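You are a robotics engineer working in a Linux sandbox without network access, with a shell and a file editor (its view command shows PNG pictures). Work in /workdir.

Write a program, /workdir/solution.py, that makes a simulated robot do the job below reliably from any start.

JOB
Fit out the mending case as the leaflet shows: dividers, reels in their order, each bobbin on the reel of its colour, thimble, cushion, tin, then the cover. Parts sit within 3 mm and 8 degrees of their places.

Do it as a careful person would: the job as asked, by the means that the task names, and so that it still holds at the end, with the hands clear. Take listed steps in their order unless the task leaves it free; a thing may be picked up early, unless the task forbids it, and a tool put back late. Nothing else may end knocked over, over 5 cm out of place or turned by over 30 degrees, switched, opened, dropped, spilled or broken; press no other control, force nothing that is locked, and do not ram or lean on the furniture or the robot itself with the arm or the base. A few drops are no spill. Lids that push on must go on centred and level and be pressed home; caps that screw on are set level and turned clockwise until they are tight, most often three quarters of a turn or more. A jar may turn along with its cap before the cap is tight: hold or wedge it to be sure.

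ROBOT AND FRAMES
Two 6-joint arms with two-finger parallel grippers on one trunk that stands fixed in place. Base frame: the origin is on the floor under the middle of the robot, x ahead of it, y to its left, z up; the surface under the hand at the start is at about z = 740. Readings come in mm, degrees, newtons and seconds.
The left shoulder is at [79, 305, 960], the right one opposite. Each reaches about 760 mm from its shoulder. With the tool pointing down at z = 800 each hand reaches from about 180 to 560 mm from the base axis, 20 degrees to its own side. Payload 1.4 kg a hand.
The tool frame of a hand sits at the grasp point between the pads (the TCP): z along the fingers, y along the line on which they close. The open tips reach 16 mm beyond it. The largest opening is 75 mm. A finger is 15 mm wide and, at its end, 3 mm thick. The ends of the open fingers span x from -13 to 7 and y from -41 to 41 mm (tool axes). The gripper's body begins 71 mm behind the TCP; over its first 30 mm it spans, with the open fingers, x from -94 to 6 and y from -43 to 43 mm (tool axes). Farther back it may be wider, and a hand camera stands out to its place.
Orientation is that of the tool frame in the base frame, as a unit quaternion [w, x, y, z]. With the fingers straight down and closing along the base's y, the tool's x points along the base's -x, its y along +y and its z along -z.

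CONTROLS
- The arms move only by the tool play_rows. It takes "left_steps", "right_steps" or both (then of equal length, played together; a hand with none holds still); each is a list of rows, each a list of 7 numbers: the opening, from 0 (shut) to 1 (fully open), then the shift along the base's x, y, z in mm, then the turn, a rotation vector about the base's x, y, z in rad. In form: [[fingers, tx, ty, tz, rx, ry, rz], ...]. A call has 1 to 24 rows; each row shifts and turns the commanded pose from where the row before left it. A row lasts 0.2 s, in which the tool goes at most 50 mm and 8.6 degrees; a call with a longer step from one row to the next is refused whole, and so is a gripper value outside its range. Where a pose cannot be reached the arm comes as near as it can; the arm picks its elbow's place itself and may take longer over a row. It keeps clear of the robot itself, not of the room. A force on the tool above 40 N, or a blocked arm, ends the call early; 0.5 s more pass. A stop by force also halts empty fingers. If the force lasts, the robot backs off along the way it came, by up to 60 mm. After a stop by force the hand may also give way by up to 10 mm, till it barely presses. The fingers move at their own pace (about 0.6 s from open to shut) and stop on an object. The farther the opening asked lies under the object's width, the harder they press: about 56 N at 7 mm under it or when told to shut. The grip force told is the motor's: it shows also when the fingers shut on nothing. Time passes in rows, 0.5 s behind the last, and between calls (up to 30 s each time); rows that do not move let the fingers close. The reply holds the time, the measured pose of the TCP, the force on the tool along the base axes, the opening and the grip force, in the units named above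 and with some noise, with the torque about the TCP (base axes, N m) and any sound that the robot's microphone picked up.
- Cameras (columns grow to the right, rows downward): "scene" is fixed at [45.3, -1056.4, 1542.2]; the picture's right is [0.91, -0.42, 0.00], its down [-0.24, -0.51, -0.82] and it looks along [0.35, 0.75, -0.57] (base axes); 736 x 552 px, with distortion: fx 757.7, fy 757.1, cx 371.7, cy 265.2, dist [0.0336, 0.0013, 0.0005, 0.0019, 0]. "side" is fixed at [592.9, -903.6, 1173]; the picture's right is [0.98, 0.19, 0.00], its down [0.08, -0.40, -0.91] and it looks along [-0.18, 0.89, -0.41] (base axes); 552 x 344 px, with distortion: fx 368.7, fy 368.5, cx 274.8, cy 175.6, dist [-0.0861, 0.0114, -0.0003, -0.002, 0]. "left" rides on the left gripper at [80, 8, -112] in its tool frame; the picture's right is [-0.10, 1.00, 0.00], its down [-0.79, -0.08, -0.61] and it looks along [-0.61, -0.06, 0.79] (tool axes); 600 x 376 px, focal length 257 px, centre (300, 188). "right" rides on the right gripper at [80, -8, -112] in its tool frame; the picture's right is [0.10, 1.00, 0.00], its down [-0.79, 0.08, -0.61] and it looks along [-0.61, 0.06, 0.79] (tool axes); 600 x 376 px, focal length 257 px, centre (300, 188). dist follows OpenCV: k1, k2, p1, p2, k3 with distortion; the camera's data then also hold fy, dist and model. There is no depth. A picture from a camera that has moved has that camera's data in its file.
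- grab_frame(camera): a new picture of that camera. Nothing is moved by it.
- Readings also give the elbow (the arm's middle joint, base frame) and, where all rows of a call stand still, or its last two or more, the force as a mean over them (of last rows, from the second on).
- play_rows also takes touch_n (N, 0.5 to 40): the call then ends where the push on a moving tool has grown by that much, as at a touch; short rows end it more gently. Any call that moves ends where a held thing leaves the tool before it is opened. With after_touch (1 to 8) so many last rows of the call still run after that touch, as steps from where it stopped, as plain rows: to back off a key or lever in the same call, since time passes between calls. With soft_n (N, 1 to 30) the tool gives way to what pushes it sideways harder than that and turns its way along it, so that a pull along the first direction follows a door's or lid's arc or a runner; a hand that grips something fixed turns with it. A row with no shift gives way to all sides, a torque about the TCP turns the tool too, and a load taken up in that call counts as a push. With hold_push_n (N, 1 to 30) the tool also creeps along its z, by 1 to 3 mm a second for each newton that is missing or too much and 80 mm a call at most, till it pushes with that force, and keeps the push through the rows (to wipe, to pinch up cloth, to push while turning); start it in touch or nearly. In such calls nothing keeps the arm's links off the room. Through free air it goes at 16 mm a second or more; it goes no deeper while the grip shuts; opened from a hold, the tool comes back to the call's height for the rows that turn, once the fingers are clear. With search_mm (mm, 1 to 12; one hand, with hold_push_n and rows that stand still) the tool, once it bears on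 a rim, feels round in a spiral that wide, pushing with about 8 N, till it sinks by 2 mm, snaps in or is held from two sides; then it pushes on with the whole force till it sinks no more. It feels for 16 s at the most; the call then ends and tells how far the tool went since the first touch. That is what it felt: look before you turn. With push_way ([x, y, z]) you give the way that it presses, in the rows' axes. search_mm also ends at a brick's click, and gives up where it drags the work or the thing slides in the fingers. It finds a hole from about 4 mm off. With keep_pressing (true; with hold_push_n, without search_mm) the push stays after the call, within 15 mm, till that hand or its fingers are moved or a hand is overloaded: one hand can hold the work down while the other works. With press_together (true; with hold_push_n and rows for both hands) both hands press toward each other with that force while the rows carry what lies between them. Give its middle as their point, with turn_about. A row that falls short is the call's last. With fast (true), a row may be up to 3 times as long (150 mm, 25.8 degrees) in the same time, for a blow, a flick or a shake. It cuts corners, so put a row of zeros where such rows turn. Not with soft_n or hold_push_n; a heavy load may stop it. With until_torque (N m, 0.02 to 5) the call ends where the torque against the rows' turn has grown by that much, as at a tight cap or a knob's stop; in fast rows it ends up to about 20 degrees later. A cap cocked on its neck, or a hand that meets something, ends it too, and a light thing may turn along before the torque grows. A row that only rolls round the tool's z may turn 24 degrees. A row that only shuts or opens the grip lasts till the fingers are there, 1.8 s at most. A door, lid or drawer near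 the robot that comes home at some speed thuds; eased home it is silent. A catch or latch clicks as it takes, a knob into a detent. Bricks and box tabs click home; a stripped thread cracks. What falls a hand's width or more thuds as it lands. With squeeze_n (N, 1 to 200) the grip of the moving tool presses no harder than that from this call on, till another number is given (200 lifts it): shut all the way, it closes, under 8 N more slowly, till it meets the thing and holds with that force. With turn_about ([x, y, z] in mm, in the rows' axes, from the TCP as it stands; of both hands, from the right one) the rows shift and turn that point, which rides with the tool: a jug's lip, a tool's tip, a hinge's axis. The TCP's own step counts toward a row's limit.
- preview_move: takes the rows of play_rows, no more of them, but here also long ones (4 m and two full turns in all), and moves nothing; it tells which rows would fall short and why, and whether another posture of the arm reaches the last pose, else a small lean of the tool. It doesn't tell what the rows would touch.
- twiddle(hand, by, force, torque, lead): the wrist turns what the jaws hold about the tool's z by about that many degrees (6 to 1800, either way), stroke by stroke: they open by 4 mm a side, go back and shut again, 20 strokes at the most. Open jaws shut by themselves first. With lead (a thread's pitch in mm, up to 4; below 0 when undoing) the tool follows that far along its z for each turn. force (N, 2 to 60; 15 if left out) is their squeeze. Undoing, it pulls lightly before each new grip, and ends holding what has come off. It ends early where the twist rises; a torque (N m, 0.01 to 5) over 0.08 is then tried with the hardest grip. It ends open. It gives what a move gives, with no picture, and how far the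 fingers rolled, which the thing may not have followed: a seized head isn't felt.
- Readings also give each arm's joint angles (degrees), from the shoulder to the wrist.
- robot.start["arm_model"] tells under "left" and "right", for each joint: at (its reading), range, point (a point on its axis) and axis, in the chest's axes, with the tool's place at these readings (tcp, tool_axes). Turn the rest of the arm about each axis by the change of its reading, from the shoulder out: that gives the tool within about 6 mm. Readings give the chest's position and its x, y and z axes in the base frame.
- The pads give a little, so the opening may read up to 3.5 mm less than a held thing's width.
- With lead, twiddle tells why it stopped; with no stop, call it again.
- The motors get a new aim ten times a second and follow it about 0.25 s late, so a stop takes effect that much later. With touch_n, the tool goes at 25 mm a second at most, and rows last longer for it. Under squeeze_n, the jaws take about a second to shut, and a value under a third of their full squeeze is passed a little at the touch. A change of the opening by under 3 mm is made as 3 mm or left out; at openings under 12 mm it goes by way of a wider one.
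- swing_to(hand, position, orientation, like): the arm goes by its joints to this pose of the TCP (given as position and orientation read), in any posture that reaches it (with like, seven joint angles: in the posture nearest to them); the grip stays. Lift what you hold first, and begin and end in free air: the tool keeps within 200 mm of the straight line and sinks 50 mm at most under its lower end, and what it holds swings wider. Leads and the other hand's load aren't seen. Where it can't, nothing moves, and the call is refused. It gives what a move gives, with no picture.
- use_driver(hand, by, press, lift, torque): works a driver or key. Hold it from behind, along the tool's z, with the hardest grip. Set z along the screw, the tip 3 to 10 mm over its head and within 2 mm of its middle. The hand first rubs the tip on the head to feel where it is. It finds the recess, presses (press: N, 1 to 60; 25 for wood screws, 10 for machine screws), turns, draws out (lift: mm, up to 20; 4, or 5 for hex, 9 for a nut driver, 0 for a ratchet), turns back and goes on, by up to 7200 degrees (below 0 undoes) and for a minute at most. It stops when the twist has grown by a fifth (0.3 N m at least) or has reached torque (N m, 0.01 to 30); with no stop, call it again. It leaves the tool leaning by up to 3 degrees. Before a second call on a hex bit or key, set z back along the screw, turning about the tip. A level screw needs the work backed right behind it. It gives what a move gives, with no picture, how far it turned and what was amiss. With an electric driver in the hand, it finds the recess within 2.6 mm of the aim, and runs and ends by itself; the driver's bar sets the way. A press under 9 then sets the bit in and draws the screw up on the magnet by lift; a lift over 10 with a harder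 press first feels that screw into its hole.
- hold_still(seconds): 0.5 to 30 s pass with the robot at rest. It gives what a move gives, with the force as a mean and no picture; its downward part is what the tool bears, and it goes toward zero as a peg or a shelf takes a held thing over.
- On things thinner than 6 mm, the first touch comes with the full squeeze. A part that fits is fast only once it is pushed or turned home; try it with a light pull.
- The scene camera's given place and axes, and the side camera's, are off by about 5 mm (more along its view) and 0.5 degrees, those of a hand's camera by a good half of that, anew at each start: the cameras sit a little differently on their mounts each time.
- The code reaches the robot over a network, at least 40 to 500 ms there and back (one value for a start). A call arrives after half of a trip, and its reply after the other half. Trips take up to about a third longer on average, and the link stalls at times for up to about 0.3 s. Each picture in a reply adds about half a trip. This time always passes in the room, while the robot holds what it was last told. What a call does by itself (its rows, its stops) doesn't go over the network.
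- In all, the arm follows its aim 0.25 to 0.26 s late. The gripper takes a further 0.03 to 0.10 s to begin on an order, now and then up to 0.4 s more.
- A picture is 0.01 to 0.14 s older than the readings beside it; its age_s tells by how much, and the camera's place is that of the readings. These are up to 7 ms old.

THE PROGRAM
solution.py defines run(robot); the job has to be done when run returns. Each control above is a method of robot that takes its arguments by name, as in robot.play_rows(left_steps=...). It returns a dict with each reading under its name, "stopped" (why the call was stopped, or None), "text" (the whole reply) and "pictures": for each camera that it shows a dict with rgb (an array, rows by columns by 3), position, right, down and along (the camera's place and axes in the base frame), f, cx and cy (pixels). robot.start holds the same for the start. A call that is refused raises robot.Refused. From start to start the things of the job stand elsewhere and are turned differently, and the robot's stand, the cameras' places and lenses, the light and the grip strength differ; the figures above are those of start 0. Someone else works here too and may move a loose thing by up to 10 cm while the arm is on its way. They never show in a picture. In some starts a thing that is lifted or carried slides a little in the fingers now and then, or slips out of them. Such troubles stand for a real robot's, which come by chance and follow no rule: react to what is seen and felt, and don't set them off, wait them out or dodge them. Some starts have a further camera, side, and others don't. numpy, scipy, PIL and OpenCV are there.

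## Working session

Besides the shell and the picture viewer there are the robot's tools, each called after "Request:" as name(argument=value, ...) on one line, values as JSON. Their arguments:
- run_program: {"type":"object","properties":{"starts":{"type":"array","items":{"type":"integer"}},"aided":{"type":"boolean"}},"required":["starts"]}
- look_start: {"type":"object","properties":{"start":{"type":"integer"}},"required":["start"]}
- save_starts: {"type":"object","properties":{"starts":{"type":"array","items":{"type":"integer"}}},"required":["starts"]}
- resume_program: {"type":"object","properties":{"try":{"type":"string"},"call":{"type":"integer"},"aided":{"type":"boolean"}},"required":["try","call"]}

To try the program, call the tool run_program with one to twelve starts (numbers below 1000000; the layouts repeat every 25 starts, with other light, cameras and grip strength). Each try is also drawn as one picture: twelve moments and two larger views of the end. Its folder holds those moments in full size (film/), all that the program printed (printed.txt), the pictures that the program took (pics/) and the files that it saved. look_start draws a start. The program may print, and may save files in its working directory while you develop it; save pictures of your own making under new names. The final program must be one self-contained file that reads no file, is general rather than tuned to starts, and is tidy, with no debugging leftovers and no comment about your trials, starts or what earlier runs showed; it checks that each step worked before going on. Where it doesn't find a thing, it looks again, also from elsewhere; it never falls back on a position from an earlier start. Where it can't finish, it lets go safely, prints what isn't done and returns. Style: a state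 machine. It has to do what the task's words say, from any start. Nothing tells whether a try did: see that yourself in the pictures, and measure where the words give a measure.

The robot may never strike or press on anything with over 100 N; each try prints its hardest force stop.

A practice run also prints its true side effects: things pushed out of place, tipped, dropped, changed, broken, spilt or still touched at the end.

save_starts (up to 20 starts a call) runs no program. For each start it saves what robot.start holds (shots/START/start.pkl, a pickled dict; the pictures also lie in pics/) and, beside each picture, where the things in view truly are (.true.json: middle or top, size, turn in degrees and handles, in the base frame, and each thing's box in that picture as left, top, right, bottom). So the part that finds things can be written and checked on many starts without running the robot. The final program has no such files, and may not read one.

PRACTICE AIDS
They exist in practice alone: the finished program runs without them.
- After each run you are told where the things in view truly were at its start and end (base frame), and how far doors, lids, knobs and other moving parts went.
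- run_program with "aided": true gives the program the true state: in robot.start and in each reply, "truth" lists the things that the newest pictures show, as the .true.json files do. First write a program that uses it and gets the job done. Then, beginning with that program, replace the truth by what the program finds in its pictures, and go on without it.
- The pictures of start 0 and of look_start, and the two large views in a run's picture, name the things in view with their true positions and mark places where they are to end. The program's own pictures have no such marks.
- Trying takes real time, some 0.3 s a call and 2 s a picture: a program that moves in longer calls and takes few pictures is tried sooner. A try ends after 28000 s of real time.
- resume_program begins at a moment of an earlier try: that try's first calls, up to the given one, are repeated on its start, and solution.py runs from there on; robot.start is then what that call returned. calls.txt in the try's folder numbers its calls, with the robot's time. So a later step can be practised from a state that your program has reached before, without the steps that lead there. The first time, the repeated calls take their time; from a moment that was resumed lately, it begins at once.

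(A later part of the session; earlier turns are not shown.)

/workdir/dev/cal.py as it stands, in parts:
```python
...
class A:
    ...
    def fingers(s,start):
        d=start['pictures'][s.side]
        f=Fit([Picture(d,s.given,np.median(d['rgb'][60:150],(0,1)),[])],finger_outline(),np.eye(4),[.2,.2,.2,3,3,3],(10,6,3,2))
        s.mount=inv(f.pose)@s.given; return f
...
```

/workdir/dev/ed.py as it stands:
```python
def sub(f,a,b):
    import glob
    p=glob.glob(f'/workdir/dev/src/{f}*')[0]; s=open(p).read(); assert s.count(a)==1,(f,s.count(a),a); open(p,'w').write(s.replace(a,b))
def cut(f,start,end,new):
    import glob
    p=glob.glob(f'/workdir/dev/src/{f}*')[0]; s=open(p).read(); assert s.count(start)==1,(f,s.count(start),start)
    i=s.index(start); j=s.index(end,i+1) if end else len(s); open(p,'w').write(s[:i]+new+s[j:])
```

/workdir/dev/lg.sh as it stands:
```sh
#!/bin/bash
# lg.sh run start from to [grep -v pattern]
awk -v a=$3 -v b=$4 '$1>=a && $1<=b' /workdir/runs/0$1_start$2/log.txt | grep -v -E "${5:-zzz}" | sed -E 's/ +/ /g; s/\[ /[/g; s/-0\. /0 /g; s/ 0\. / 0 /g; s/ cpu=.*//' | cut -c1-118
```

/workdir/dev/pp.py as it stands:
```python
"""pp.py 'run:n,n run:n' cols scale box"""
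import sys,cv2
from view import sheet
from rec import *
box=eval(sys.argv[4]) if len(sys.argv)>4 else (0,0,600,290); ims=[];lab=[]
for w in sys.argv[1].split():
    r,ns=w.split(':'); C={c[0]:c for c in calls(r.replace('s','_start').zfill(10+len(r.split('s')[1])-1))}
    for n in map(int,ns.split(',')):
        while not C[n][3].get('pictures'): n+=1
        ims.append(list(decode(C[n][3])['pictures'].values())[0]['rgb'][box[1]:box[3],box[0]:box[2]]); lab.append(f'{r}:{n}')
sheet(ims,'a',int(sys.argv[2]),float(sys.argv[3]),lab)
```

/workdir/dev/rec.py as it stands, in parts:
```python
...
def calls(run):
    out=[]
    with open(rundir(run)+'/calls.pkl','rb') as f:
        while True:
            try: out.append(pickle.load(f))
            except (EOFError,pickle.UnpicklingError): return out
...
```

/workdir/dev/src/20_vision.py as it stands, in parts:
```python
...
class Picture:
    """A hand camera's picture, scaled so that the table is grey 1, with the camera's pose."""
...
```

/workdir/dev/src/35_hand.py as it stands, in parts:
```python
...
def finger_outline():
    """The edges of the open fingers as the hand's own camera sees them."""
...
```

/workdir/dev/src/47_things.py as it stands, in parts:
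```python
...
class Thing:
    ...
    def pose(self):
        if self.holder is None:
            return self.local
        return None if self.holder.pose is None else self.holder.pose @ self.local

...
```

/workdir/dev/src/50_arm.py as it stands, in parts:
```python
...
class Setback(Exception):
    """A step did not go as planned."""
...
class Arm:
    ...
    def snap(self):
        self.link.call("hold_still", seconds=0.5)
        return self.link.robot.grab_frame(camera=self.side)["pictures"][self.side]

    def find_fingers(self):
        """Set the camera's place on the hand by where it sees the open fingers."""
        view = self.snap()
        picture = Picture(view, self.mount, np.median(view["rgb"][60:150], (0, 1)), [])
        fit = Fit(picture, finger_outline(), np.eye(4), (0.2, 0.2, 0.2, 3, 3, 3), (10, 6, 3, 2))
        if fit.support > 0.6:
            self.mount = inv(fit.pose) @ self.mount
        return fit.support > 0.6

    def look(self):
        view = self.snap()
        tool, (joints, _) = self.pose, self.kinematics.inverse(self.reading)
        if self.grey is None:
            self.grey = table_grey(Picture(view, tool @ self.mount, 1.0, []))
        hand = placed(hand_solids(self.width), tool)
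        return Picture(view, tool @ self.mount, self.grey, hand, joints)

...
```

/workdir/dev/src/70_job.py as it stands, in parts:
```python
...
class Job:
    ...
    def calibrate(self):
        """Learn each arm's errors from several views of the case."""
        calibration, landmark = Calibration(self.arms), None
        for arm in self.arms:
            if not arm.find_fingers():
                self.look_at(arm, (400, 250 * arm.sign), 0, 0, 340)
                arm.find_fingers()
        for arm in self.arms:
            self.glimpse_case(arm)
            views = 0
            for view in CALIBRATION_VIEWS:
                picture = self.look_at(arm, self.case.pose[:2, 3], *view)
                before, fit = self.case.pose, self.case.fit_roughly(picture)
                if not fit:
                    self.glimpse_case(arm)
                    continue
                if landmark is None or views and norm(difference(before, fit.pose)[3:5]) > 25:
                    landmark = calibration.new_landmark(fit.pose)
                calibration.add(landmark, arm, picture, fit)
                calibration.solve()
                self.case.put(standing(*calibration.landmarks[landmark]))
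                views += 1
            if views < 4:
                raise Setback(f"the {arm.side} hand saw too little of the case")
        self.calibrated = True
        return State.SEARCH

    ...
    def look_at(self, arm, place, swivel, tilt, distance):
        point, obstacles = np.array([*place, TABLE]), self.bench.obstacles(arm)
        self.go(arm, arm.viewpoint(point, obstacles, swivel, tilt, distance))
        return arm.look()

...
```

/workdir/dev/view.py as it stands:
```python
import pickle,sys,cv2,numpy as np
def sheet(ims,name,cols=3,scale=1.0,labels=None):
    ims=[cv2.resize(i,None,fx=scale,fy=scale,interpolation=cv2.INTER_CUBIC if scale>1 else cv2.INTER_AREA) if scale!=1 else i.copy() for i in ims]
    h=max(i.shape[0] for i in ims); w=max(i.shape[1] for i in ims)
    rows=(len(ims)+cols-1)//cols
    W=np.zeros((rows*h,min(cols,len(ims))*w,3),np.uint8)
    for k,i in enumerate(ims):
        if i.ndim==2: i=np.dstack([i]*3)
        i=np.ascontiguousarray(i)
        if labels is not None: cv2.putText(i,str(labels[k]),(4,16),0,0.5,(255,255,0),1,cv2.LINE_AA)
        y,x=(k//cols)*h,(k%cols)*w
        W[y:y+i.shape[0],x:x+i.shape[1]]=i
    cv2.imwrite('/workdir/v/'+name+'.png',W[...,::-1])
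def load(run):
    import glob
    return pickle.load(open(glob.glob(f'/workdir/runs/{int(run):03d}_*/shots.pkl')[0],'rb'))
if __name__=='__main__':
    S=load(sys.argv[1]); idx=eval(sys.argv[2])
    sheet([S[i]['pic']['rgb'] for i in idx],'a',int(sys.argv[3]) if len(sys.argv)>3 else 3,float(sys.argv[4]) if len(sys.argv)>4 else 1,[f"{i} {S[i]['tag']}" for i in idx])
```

```bash
cd /workdir/dev; python - <<'E'
from ed import *
cut('50',"    def find_fingers(self):","    def look(self):",'''    def find_fingers(self, least_support):
        """Set the camera's place on the hand by where it sees the open fingers."""
        view = self.snap()
        picture = Picture(view, self.mount, np.median(view["rgb"][60:150], (0, 1)), [])
        fits = [Fit(picture, finger_outline(), guess, (0.2, 0.2, 0.2, 8, 8, 8), (14, 8, 4, 2, 2))
                for guess in pose(np.array([*itertools.product((-7, 0, 7), repeat=3)]))]
        best = max(fits, key=lambda fit: fit.support)
        if best.support > least_support:
            self.mount = inv(best.pose) @ self.mount
        return best.support > least_support

''')
sub('70',"""            if not arm.find_fingers():
                self.look_at(arm, (400, 250 * arm.sign), 0, 0, 340)
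                arm.find_fingers()
""","""            for least_support, place in ((0.85, (400, 250)), (0.75, (330, 450)), (0.6, (500, 150))):
                if arm.find_fingers(least_support):
                    break
                self.look_at(arm, place * np.array([1, arm.sign]), 0, 0, 340)
            else:
                raise Setback(f"the {arm.side} hand's camera does not show its fingers")
""")
E
cd ..; dev/lg.sh 22 12 785 828 "STATE PLAN|fit case 3 0.[89]|fit case 3 1.0"; grep "found cover" runs/022_start12/log.txt; echo; dev/lg.sh 22 17 945 975 "STATE PLAN|fit case 3 0.[89]|fit case 3 1.0" | head -24;  grep "found cover" runs/022_start17/log.txt
```

```text
787 sight 0.8 [-0.1 0.2 0 0.8 0.1 -0.6] F [-0.5 0.8 1.3] w 32.9
787 lower True [-0.1 0.2 0 0.8 0.1 -0.6] F [-0.5 0.8 1.3]
791 STATE CHECK t=875
793 fit tin 3 0.83 91 [-0.4 0.7 0 0.3 0 -0.7]
793 PRINT in place: tin
793 STATE PICK cover left tilt 60 cost 106 from [745. 402.] yaw -68 to [620. 280.] yaw -135 seat False t=876
798 fit cover 5 0.36 36 [0. 0 -0.1 2.3 3. 0.2]
801 fit cover 5 0.40 65 [0. 0 -1.2 1.8 -0.7 0.1]
803 PRINT PICK: the fingers missed the cover
803 STATE RECOVER t=891
805 STATE PICK cover left tilt 60 cost 106 from [749. 399.] yaw -69 to [620. 280.] yaw -135 seat False t=893
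809 fit cover 5 0.36 36 [0. 0 -0.7 1.2 6. 0.4]
812 fit cover 5 0.44 71 [0. 0 0.2 0.2 3.4 0.2]
815 PRINT PICK: the fingers missed the cover
815 STATE RECOVER t=903
817 STATE PICK cover left tilt 60 cost 107 from [758. 401.] yaw -70 to [620. 280.] yaw -135 seat False t=905
821 fit cover 5 0.29 30 [0. 0 0.4 -0.6 6.5 0.5]
824 fit cover 5 0.45 72 [0. 0 -0.5 -0.1 1. 0.5]
826 PRINT PICK: the fingers missed the cover
826 STATE RECOVER t=914
828 STATE PICK cover left tilt 65 cost 108 from [765. 404.] yaw -70 to [620. 280.] yaw -135 seat False t=917
103    found cover [745. 402. 740.] 112.0

947 STATE CHECK t=1220
949 fit tin 3 0.83 91 [-0.2 0.2 0 -0.1 0.1 -0.5]
949 PRINT in place: tin
949 STATE PICK cover left tilt 70 cost 425 from [799. 291.] yaw -102 to [700. 220.] yaw -120 seat False t=1221
953 fit cover 5 0.44 40 [0 0 -0.4 0.4 -1.8 -0.5]
956 fit cover 5 0.83 96 [-0.2 0.2 -1.5 -1. -0.7 -1.5]
959 PRINT PICK: the fingers missed the cover
959 STATE RECOVER t=1236
961 STATE PICK cover left tilt 70 cost 424 from [797. 292.] yaw -104 to [700. 220.] yaw -120 seat False t=1239
965 fit cover 5 0.16 15 [0. 0 -0.4 -2.7 -0.4 0.2]
965 fit cover 5 0.16 15 [0. 0 -0.4 -2.8 -0.4 0.2]
965 PRINT PICK: the cover is not where it was
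965 STATE RECOVER t=1244
965 STATE SEARCH t=1244
971 found cover [832. 285. 740.] 64.0
971 PRINT PLAN: no way was found to move the cover
971 STATE RECOVER t=1252
971 PRINT PLAN: no way was found to move the cover
971 STATE RECOVER t=1252
971 PRINT PLAN: no way was found to move the cover
971 STATE RECOVER t=1252
971 PRINT PLAN: no way was found to move the cover
971 STATE RECOVER t=1252
971 PRINT PLAN: no way was found to move the cover
102    found cover [799. 291. 740.] 78.0
971    found cover [832. 285. 740.] 64.0
```

```bash
cd /workdir/dev; python pp.py "22s12:798,801,809 22s17:953,956,965" 3 0.9 "(0,0,600,300)"; cd ..; python - <<'E'
import sys; sys.path.insert(0,'dev')
from rec import *
for r,ns in (('022_start12',(802,803)),('022_start17',(957,958,959,960,961))):
    for c in calls(r):
        if c[0] in ns: print(c[0],c[1],{k:v for k,v in c[3].items() if k in('stopped','left_position','left_ft_force','left_width')})
E
```

```text
802 play_rows {'stopped': None, 'left_position': [739.1, 398.9, 825.6], 'left_ft_force': [-4.4, 0.0, 1.2], 'left_width': 45.6}
803 play_rows {'stopped': None, 'left_position': [739.0, 398.7, 825.1], 'left_ft_force': [-1.7, 0.8, 0.1], 'left_width': 0.0}
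957 play_rows {'stopped': None, 'left_position': [785.8, 299.7, 823.7], 'left_ft_force': [-4.1, -1.2, 0.4], 'left_width': 44.2}
958 play_rows {'stopped': None, 'left_position': [787.1, 300.7, 822.8], 'left_ft_force': [-5.1, 0.3, -0.3], 'left_width': 44.2}
959 play_rows {'stopped': None, 'left_position': [787.4, 300.4, 822.3], 'left_ft_force': [0.0, 0.6, 1.2], 'left_width': 0.0}
960 play_rows {'stopped': None, 'left_position': [786.9, 301.3, 821.0], 'left_ft_force': [2.5, -0.6, 0.0], 'left_width': 20.0}
961 play_rows {'stopped': None, 'left_position': [787.6, 301.8, 863.6], 'left_ft_force': [-6.2, -0.1, 0.5], 'left_width': 20.0}
```

View /workdir/v/a.png

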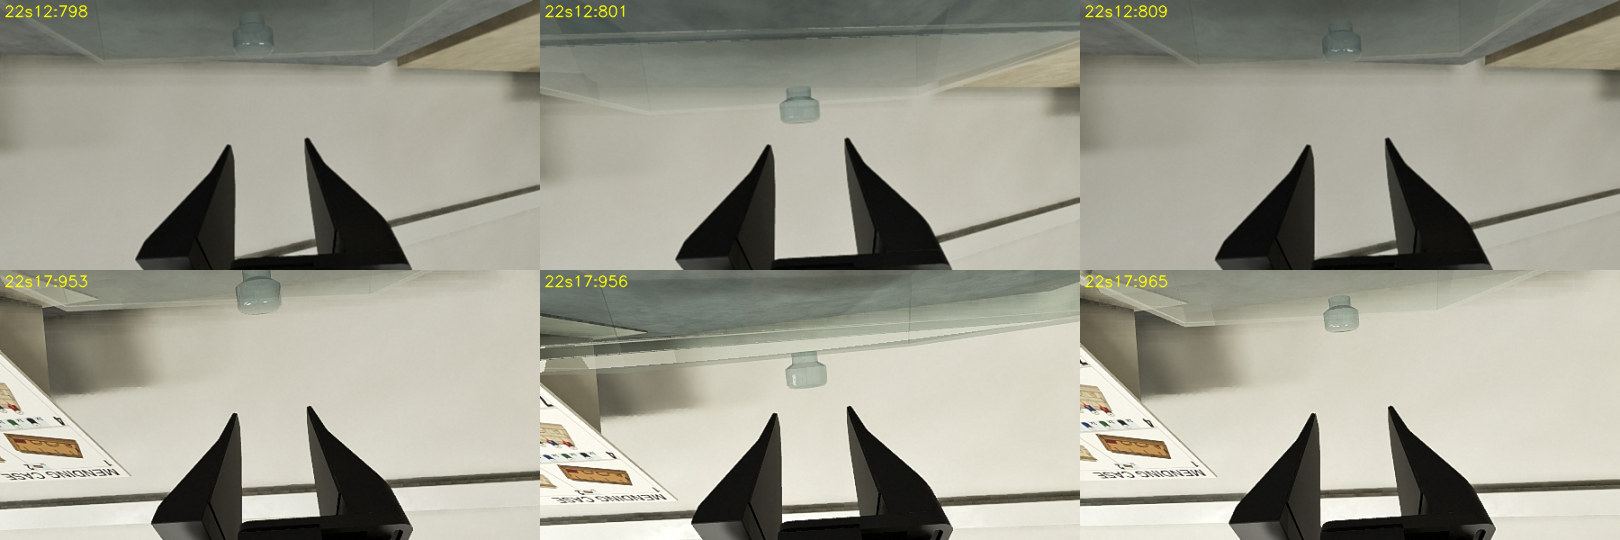

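```bash
cd /workdir; wc -l dev/src/*.py; ls runs | tail -15
```

```text
   13 dev/src/00_head.py
  159 dev/src/10_geometry.py
  234 dev/src/20_vision.py
   80 dev/src/30_models.py
   40 dev/src/35_hand.py
  114 dev/src/40_kinematics.py
   83 dev/src/45_search.py
  340 dev/src/47_things.py
  199 dev/src/50_arm.py
  225 dev/src/60_bench.py
  373 dev/src/70_job.py
 1860 total
020_start6
020_start7
020_start8
020_start9
021_start9
022_start10
022_start11
022_start12
022_start13
022_start14
022_start15
022_start16
022_start17
022_start18
022_start19
```

```bash
cd /workdir/dev/src; cat 00_head.py 10_geometry.py 20_vision.py
```

```text
"""Fit out the mending case as its leaflet shows."""
import collections
import copy
import enum
import functools
import itertools

import cv2
import numpy as np
from numpy.linalg import inv, norm
from scipy.optimize import least_squares
from scipy.spatial import ConvexHull
from scipy.spatial.transform import Rotation
# ---------------------------------------------------------------- geometry

EX, EY, EZ = np.eye(3)
TABLE = 740.0


def turn(axis, degrees):
    """The rotation about a unit axis, or a stack of them."""
    angle, cross = np.radians(degrees)[..., None, None], np.cross(np.eye(3), axis)
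    return np.eye(3) + np.sin(angle) * cross + (1 - np.cos(angle)) * cross @ cross


def pose(position=(0, 0, 0), rotation=np.eye(3)):
    """A 4 x 4 pose, or a stack of them."""
    shape = np.broadcast_shapes(np.shape(position)[:-1], rotation.shape[:-2])
    matrix = np.zeros((*shape, 4, 4))
    matrix[..., :3, :3], matrix[..., :3, 3], matrix[..., 3, 3] = rotation, position, 1
    return matrix


def standing(x, y, yaw=0.0, z=TABLE):
    return pose((x, y, z), turn(EZ, yaw))


def pointing_down(position, yaw, tilt=0.0):
    """A tool pose whose fingers point down, tilted toward the yaw; the camera lies behind."""
    return pose(position, turn(EZ, yaw) @ turn(EY, 180 - np.asarray(tilt)))


def shifted(frame, offset):
    return pose(frame[..., :3, 3] + offset, frame[..., :3, :3])


def bearing(vectors):
    return np.degrees(np.arctan2(vectors[..., 1], vectors[..., 0]))


def yaw_of(frame):
    return bearing(frame[..., :3, 0])


def lean_of(frame):
    return np.degrees(np.arccos(np.clip(frame[2, 2], -1, 1)))


def tilt_of(tools):
    """How far the fingers are tilted away from the camera's side."""
    return np.degrees(np.arcsin(-tools[..., 2, 0]))


def levelled(frame):
    return standing(*frame[:2, 3], yaw_of(frame))


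def wrap(degrees, period=360):
    return (degrees + period / 2) % period - period / 2


def apply(frame, points):
    return np.asarray(points, float) @ frame[:3, :3].T + frame[:3, 3]


def from_twist(twist):
    """The pose for a turn (rotation vector, degrees) and a shift (mm)."""
    return pose(twist[..., 3:], Rotation.from_rotvec(twist[..., :3], degrees=True).as_matrix())


def to_twist(frame):
    angles = Rotation.from_matrix(frame[..., :3, :3]).as_rotvec(degrees=True)
    return np.concatenate([angles, frame[..., :3, 3]], -1)


def difference(start, end):
    """The turn and the shift from one pose to another, in the base's axes."""
    rotation = end[..., :3, :3] @ np.swapaxes(start[..., :3, :3], -1, -2)
    return to_twist(pose(end[..., :3, 3] - start[..., :3, 3], rotation))


def twists_into(frame):
    """The matrix that takes small turns and shifts into the frame's own axes."""
    back, lever = frame[:3, :3].T, np.radians(np.cross(np.eye(3), frame[:3, 3])).T
    return np.block([[back, np.zeros((3, 3))], [back @ lever, back]])


def straight(start, end, count):
    """Evenly spaced poses after the start, up to the end."""
    steps = from_twist(np.outer(np.arange(1, count + 1) / count, difference(start, end)))
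    return pose(start[:3, 3] + steps[:, :3, 3], steps[:, :3, :3] @ start[:3, :3])


def unit(vectors):
    return vectors / np.maximum(norm(vectors, axis=-1, keepdims=True), 1e-9)


def ring_directions(count):
    angles = np.arange(count) * 2 * np.pi / count
    return np.stack([np.cos(angles), np.sin(angles), np.zeros(count)], 1)


class Solid:
    """A convex body, as its corners and the planes of its faces."""

    def __init__(self, corners, planes=None):
        self.corners = np.asarray(corners, float)
        if planes is None:
            planes = np.unique(ConvexHull(self.corners).equations.round(5), axis=0)
        self.planes = planes

    @classmethod
    def box(cls, x, y, z):
        return cls(list(itertools.product(x, y, z)))

    @classmethod
    def round(cls, radius, z, centre=(0, 0)):
        rim = radius * ring_directions(16) + (*centre, 0)
        return cls(np.concatenate([rim + height * EZ for height in z]))

    def at(self, frame):
        return Solid(apply(frame, self.corners), self.planes @ inv(frame))

    def distance(self, points):
        return (self.planes[:, :3] @ points.T + self.planes[:, 3:]).max(0)

    def hides(self, points, eye, margin=0.0):
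        """Which of the points it hides from the eye, when it is grown by the margin."""
        height = points @ self.planes[:, :3].T + self.planes[:, 3] - margin
        slope = unit(eye - points) @ self.planes[:, :3].T
        crossing = -height / np.where(np.abs(slope) < 1e-9, 1e-9, slope)
        enter = np.where(slope < 0, crossing, 0).max(1)
        leave = np.where(slope >= 0, crossing, np.inf).min(1)
        return np.minimum(leave, norm(eye - points, axis=1)) > np.maximum(enter, 0) + 0.3

    def surface(self, spacing):
        """Points spread over its faces."""
        points = []
        for a, b, c in self.corners[ConvexHull(self.corners).simplices]:
            count = int(max(norm(b - a), norm(c - a), norm(c - b)) / spacing) + 1
            points += [a + ((b - a) * i + (c - a) * j) / count
                       for i in range(count + 1) for j in range(count + 1 - i)]
        points = np.concatenate([self.corners, points])
        _, first = np.unique(np.floor(points / spacing), axis=0, return_index=True)
        return points[np.union1d(first, np.arange(len(self.corners)))]


def placed(solids, frame):
    return [solid.at(frame) for solid in solids]


def clearance(frames, points, solids, enough=30.0):
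    """For each of the frames, how near the points that it carries come to the solids."""
    frames = np.reshape(frames, (-1, 4, 4))
    least = np.full(len(frames), enough)
    cloud = np.einsum("nij,pj->npi", frames[:, :3, :3], points, optimize=True) + frames[:, None, :3, 3]
    low, high = cloud.min(1) - enough, cloud.max(1) + enough
    for solid in solids:
        near = ((low < solid.corners.max(0)) & (high > solid.corners.min(0))).all(1)
        for k in np.flatnonzero(near):
            least[k] = min(least[k], solid.distance(cloud[k]).min())
    return least
# ---------------------------------------------------------------- pictures and edge fitting

# Mixes of red, green and blue, in units of the table's grey, that rise across an edge.
BRIGHT = np.array([0.4, 0.5, 0.1])
WOODY = np.array([0.9, 0.1, -0.9])
LIT_WOOD = np.array([0.9, 0.25, -0.65])
CRIMSON = np.array([0.6, -1.0, 0.2])
PALE = np.array([-0.5, 1.5, -0.3])
YELLOW = np.array([0.5, 0.4, -0.9])
PINK = np.array([0.9, -1.1, 0.3])
ANY_CHANGE = np.zeros(3)

# Colours, as ranges of warmth, greenness and brightness.
COLOURS = {
    "red": ((0.9, 9), (-9, -0.38), (-9, 9)),
    "blue": ((-9, -0.6), (-9, 9), (-9, 9)),
    "green": ((-0.5, 0.45), (0.38, 9), (-9, 9)),
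    "black": ((-0.4, 0.55), (-0.2, 0.2), (-9, -0.9)),
    "pink": ((0.1, 0.75), (-0.7, -0.2), (-9, 9)),
    "yellow": ((0.45, 9), (0.13, 9), (-9, 9)),
    "wood": ((0.3, 1.7), (-0.15, 0.3), (-2, 9)),
    "white": ((-0.2, 0.25), (-0.1, 0.1), (0.22, 9)),
    "shiny": ((-0.2, 0.3), (-0.1, 0.1), (0.1, 9)),
    "steel": ((-0.15, 0.3), (-0.1, 0.1), (-1.3, -0.2)),
}


def shades(colours):
    """Warmth, greenness and brightness, each as a logarithm that is 0 on the table."""
    red, green, blue = np.moveaxis(np.log(np.maximum(colours, 0.06)), -1, 0)
    return red - blue, green - (red + blue) / 2, (red + green + blue) / 3


class Picture:
    """A hand camera's picture, scaled so that the table is grey 1, with the camera's pose."""

    def __init__(self, data, camera, grey, hand, joints=None):
        self.rgb = (data["rgb"] / grey).astype(np.float32)
        self.smooth = cv2.GaussianBlur(self.rgb, (0, 0), 0.6)
        self.camera, self.eye, self.to_camera = camera, camera[:3, 3], inv(camera)
        self.focal, self.centre = data["f"], np.array([data["cx"], data["cy"]]) - 0.5
        self.size = np.array(self.rgb.shape[1::-1])
        self.hand, self.joints = hand, joints
        self.softness, self.faint = 0.5, 0.06

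    def colours(self):
        values = np.dstack(shades(self.smooth))
        around = np.clip(100 * values[::4, ::4, 2] + 40, 0, 85).astype(np.uint8)
        values[..., 2] -= cv2.resize(cv2.medianBlur(around, 25), self.size) / 100 - 0.4
        return {name: cv2.inRange(values, *np.array(ranges, float).T) > 0
                for name, ranges in COLOURS.items()}

    def greyish(self):
        warmth, greenness, brightness = shades(cv2.GaussianBlur(self.rgb, (0, 0), 1.2))
        grey = (np.abs(warmth) < 0.3) & (np.abs(greenness) < 0.2) & (np.abs(brightness) < 0.7)
        return cv2.erode(grey.astype(np.uint8), np.ones((3, 3), np.uint8)) > 0

    def tint(self, blur):
        """How much greener than the table its greyish parts are, which shows clear plastic."""
        red, green, _ = cv2.split(cv2.GaussianBlur(self.rgb * self.greyish[..., None], (0, 0), blur))
        return np.log((green + 1e-3) / (red + 1e-3))

    def tinted(self):
        """The same picture with its tint for brightness, in which edges are soft and faint."""
        other = copy.copy(self)
        other.smooth, other.softness, other.faint = cv2.merge([self.tint(2.2)] * 3), 1.6, 0.002
        return other

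    def project(self, points):
        local = apply(self.to_camera, points)
        return local[..., :2] / np.maximum(local[..., 2:], 1.0) * self.focal + self.centre

    def on_plane(self, pixels, z):
        flat = (np.asarray(pixels, float) - self.centre) / self.focal
        rays = np.concatenate([flat, np.ones_like(flat[..., :1])], -1) @ self.camera[:3, :3].T
        return self.eye + rays * (z - self.eye[2]) / np.minimum(rays[..., 2:], -1e-3)

    def shows(self, points, others=(), margin=1.5):
        """Which points lie inside the picture and behind neither the hand nor the others."""
        pixels = self.project(points)
        shown = ((pixels > 2) & (pixels < self.size - 3)).all(1)
        for solid in [*self.hand, *others]:
            if shown.any():
                shown[shown] = ~solid.hides(points[shown], self.eye, margin)
        return shown

    def sample(self, pixels, image=None):
        pixels = pixels.astype(np.float32)
        return cv2.remap(self.smooth if image is None else image, pixels[..., 0], pixels[..., 1],
                         cv2.INTER_CUBIC, borderMode=cv2.BORDER_REPLICATE)

    def pick(self, image, points):
        """The image's values at the points; its border stands for all that lies outside."""
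        pixels = np.clip(self.project(points) + 0.5, 0, self.size - 1).astype(np.int32)
        return image[pixels[..., 1], pixels[..., 0]]

    def open_view(self, others):
        """The pixels that neither the hand nor the others take up."""
        return np.pad(~self.mask([*self.hand, *others], 2)[1:-1, 1:-1], 1)

    def mask(self, solids, grow=0):
        mask = np.zeros(self.size[::-1], np.uint8)
        for solid in solids:
            if apply(self.to_camera, solid.corners)[:, 2].min() > 5:
                outline = cv2.convexHull(self.project(solid.corners).round().astype(np.int32))
                cv2.fillConvexPoly(mask, outline, 1)
        return cv2.dilate(mask, np.ones((2 * grow + 1,) * 2, np.uint8)) > 0


def edge_samples(points, along, inward, colour, faces):
    """Rows of: point, step to the next, way into its own face, colour mix, two normals to be faced."""
    fields = np.broadcast_arrays(points, along, inward, colour, faces[0], faces[-1])
    return np.stack(fields, 1).astype(float)


def line(start, end, inward, colour, faces=(EZ,), step=4.0):
    start, end = np.array(start, float), np.array(end, float)
    count = max(1, round(norm(end - start) / step))
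    points = start + np.outer((np.arange(count) + 0.5) / count, end - start)
    return edge_samples(points, (end - start) / count, inward, colour, faces)


def circle(centre, radius, inward, colour, faces=((0, 1),), count=36):
    """A level circle; inward and the normals are given as (outward, upward) pairs."""
    out = ring_directions(count)
    inward, *faces = [a * out + b * EZ for a, b in (inward, *faces)]
    along = np.cross(EZ, out) * 2 * np.pi * radius / count
    return edge_samples(centre + radius * out, along, inward, colour, faces)


def rectangle(x, y, z, inward, colour, faces=((0, 1),), step=4.0):
    """A level rectangle; inward and the normals are given as (outward, upward) pairs."""
    corners = [(x[0], y[0], z), (x[1], y[0], z), (x[1], y[1], z), (x[0], y[1], z)]
    sides = []
    for k, out in enumerate((-EY, EX, EY, -EX)):
        way, *normals = [a * out + b * EZ for a, b in (inward, *faces)]
        sides.append(line(corners[k], corners[(k + 1) % 4], way, colour, normals, step))
    return np.concatenate(sides)


class Model:
    """A rigid thing: its edges, the solids that hide some of them, and its round flanks."""

    def __init__(self, edges, solids=(), flanks=()):
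        self.edges, self.solids, self.flanks = np.concatenate(edges), list(solids), flanks

    def joined(self, other, frame):
        """This model with another one standing at the frame."""
        edges = other.edges.copy()
        edges[:, [0, 1, 2, 4, 5]] = edges[:, [0, 1, 2, 4, 5]] @ frame[:3, :3].T
        edges[:, 0] += frame[:3, 3]
        return Model([self.edges, edges], self.solids + placed(other.solids, frame), self.flanks)

    def edges_seen_from(self, eye):
        edges = [self.edges]
        for (r0, z0), (r1, z1), colour in self.flanks:
            spread = np.degrees(np.arccos(min(1.0, r0 / max(norm(eye[:2]), 1e-6))))
            for side in (-1, 1):
                out = turn(EZ, side * spread) @ unit(eye * (1, 1, 0))
                edges.append(line(r0 * out + z0 * EZ, r1 * out + z1 * EZ, -out, colour,
                                  (unit(eye),), 2.0))
        edges = np.concatenate(edges)
        facing = (edges[:, 4:] * unit(eye - edges[:, 0])[:, None]).sum(2)
        edges = edges[(facing > 0.02).all(1)]
        for solid in self.solids:
            edges = edges[~solid.hides(edges[:, 0], eye)]
        return edges


def find_edges(picture, edges, frame, reach):
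    """Search up to reach pixels across each edge sample: place, normal, strength, worth."""
    pixels, along, inward = (picture.project(apply(frame, edges[:, 0] + 0.1 * way))
                             for way in (0, edges[:, 1], edges[:, 2]))
    length, along = 10 * norm(along - pixels, axis=1), unit(along - pixels)
    normal = along[:, ::-1] * (-1, 1)
    normal *= np.where(((inward - pixels) * normal).sum(1) < 0, -1, 1)[:, None]
    step = 0.25 if reach < 5 else 0.5
    across = np.arange(-reach - 1, reach + 1.01, step)
    smear = np.clip(length, 1.5, 6 * picture.softness ** 2)[:, None] * along
    profile = np.mean([picture.sample((pixels + k * smear)[:, None]
                                      + across[:, None] * normal[:, None])
                       for k in np.linspace(-1, 1, round(6 * picture.softness))], 0)
    span = round(1 / step)
    change, across = profile[:, span:] - profile[:, :-span], across[span // 2:-span // 2]
    rise = np.where(edges[:, 3].any(1)[:, None], (change * edges[:, None, 3]).sum(2),
                    norm(change, axis=2) / np.sqrt(3))
    low, mid, high = rise[:, :-2], rise[:, 1:-1], rise[:, 2:]
    merit = np.where((mid >= low) & (mid > high), np.maximum(mid, 0), 0)
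    best = (np.arange(len(edges)), np.argmax(merit * np.exp(-(across[1:-1] / reach) ** 2), 1))
    bend = np.minimum(low[best] - 2 * mid[best] + high[best], -1e-9)
    offset = across[1:-1][best[1]] + step * np.clip((low[best] - high[best]) / bend / 2, -1, 1)
    return pixels + offset[:, None] * normal, normal, merit[best], np.minimum(1, length / 2.5)


class Fit:
    """A model's pose, fitted to the edges in a picture.

    spread is how far the guess may be off (degrees, mm) at the pivot, a frame in the model's own;
    support is the share of the edge samples in view that were found, and count their number.
    """

    def __init__(self, picture, model, guess, spread, reaches, others=(), pivot=np.eye(4)):
        self.pose, self.support, self.count = guess, 0.0, 0.0
        self.information = np.zeros((6, 6))
        prior = twists_into(pivot).T / np.square(spread) @ twists_into(pivot)
        for reach in reaches:
            edges = model.edges_seen_from(apply(inv(self.pose), picture.eye))
            edges = edges[picture.shows(apply(self.pose, edges[:, 0]), others)]
            if not len(edges):
                self.support = self.count = 0.0
                return
            pixels, normal, strength, worth = find_edges(picture, edges, self.pose, reach)
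            trust = worth * np.clip(strength / picture.faint - 0.5, 0, 2.5) / 2.5
            for scale in np.maximum(picture.softness, reach * np.array([0.5, 0.3, 0.2, 0.15])):
                error, slope = self.errors(picture, edges[:, 0], pixels, normal)
                weight = trust / (1 + (error / scale) ** 2) ** 2 / max(1.0, 2 * scale) ** 2
                self.information = (slope.T * weight) @ slope
                pull = slope.T @ (weight * error) + prior @ to_twist(inv(guess) @ self.pose)
                self.pose = self.pose @ from_twist(-np.linalg.solve(self.information + prior, pull))
            found = (np.abs(error) < 1.4 * picture.softness) & (strength > picture.faint)
            self.count = worth[found].sum()
            self.support = self.count / worth.sum()

    def errors(self, picture, points, pixels, normal):
        """How far the points lie off their edges, and how that changes with the pose."""
        to_camera = picture.to_camera @ self.pose
        local = apply(to_camera, points)
        flat = local[:, :2] / local[:, 2:]
        error = ((flat * picture.focal + picture.centre - pixels) * normal).sum(1)
        push = np.c_[normal, -(flat * normal).sum(1)] * picture.focal / local[:, 2:]
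        push = push @ to_camera[:3, :3]
        return error, np.c_[np.radians(np.cross(points, push)), push]
```

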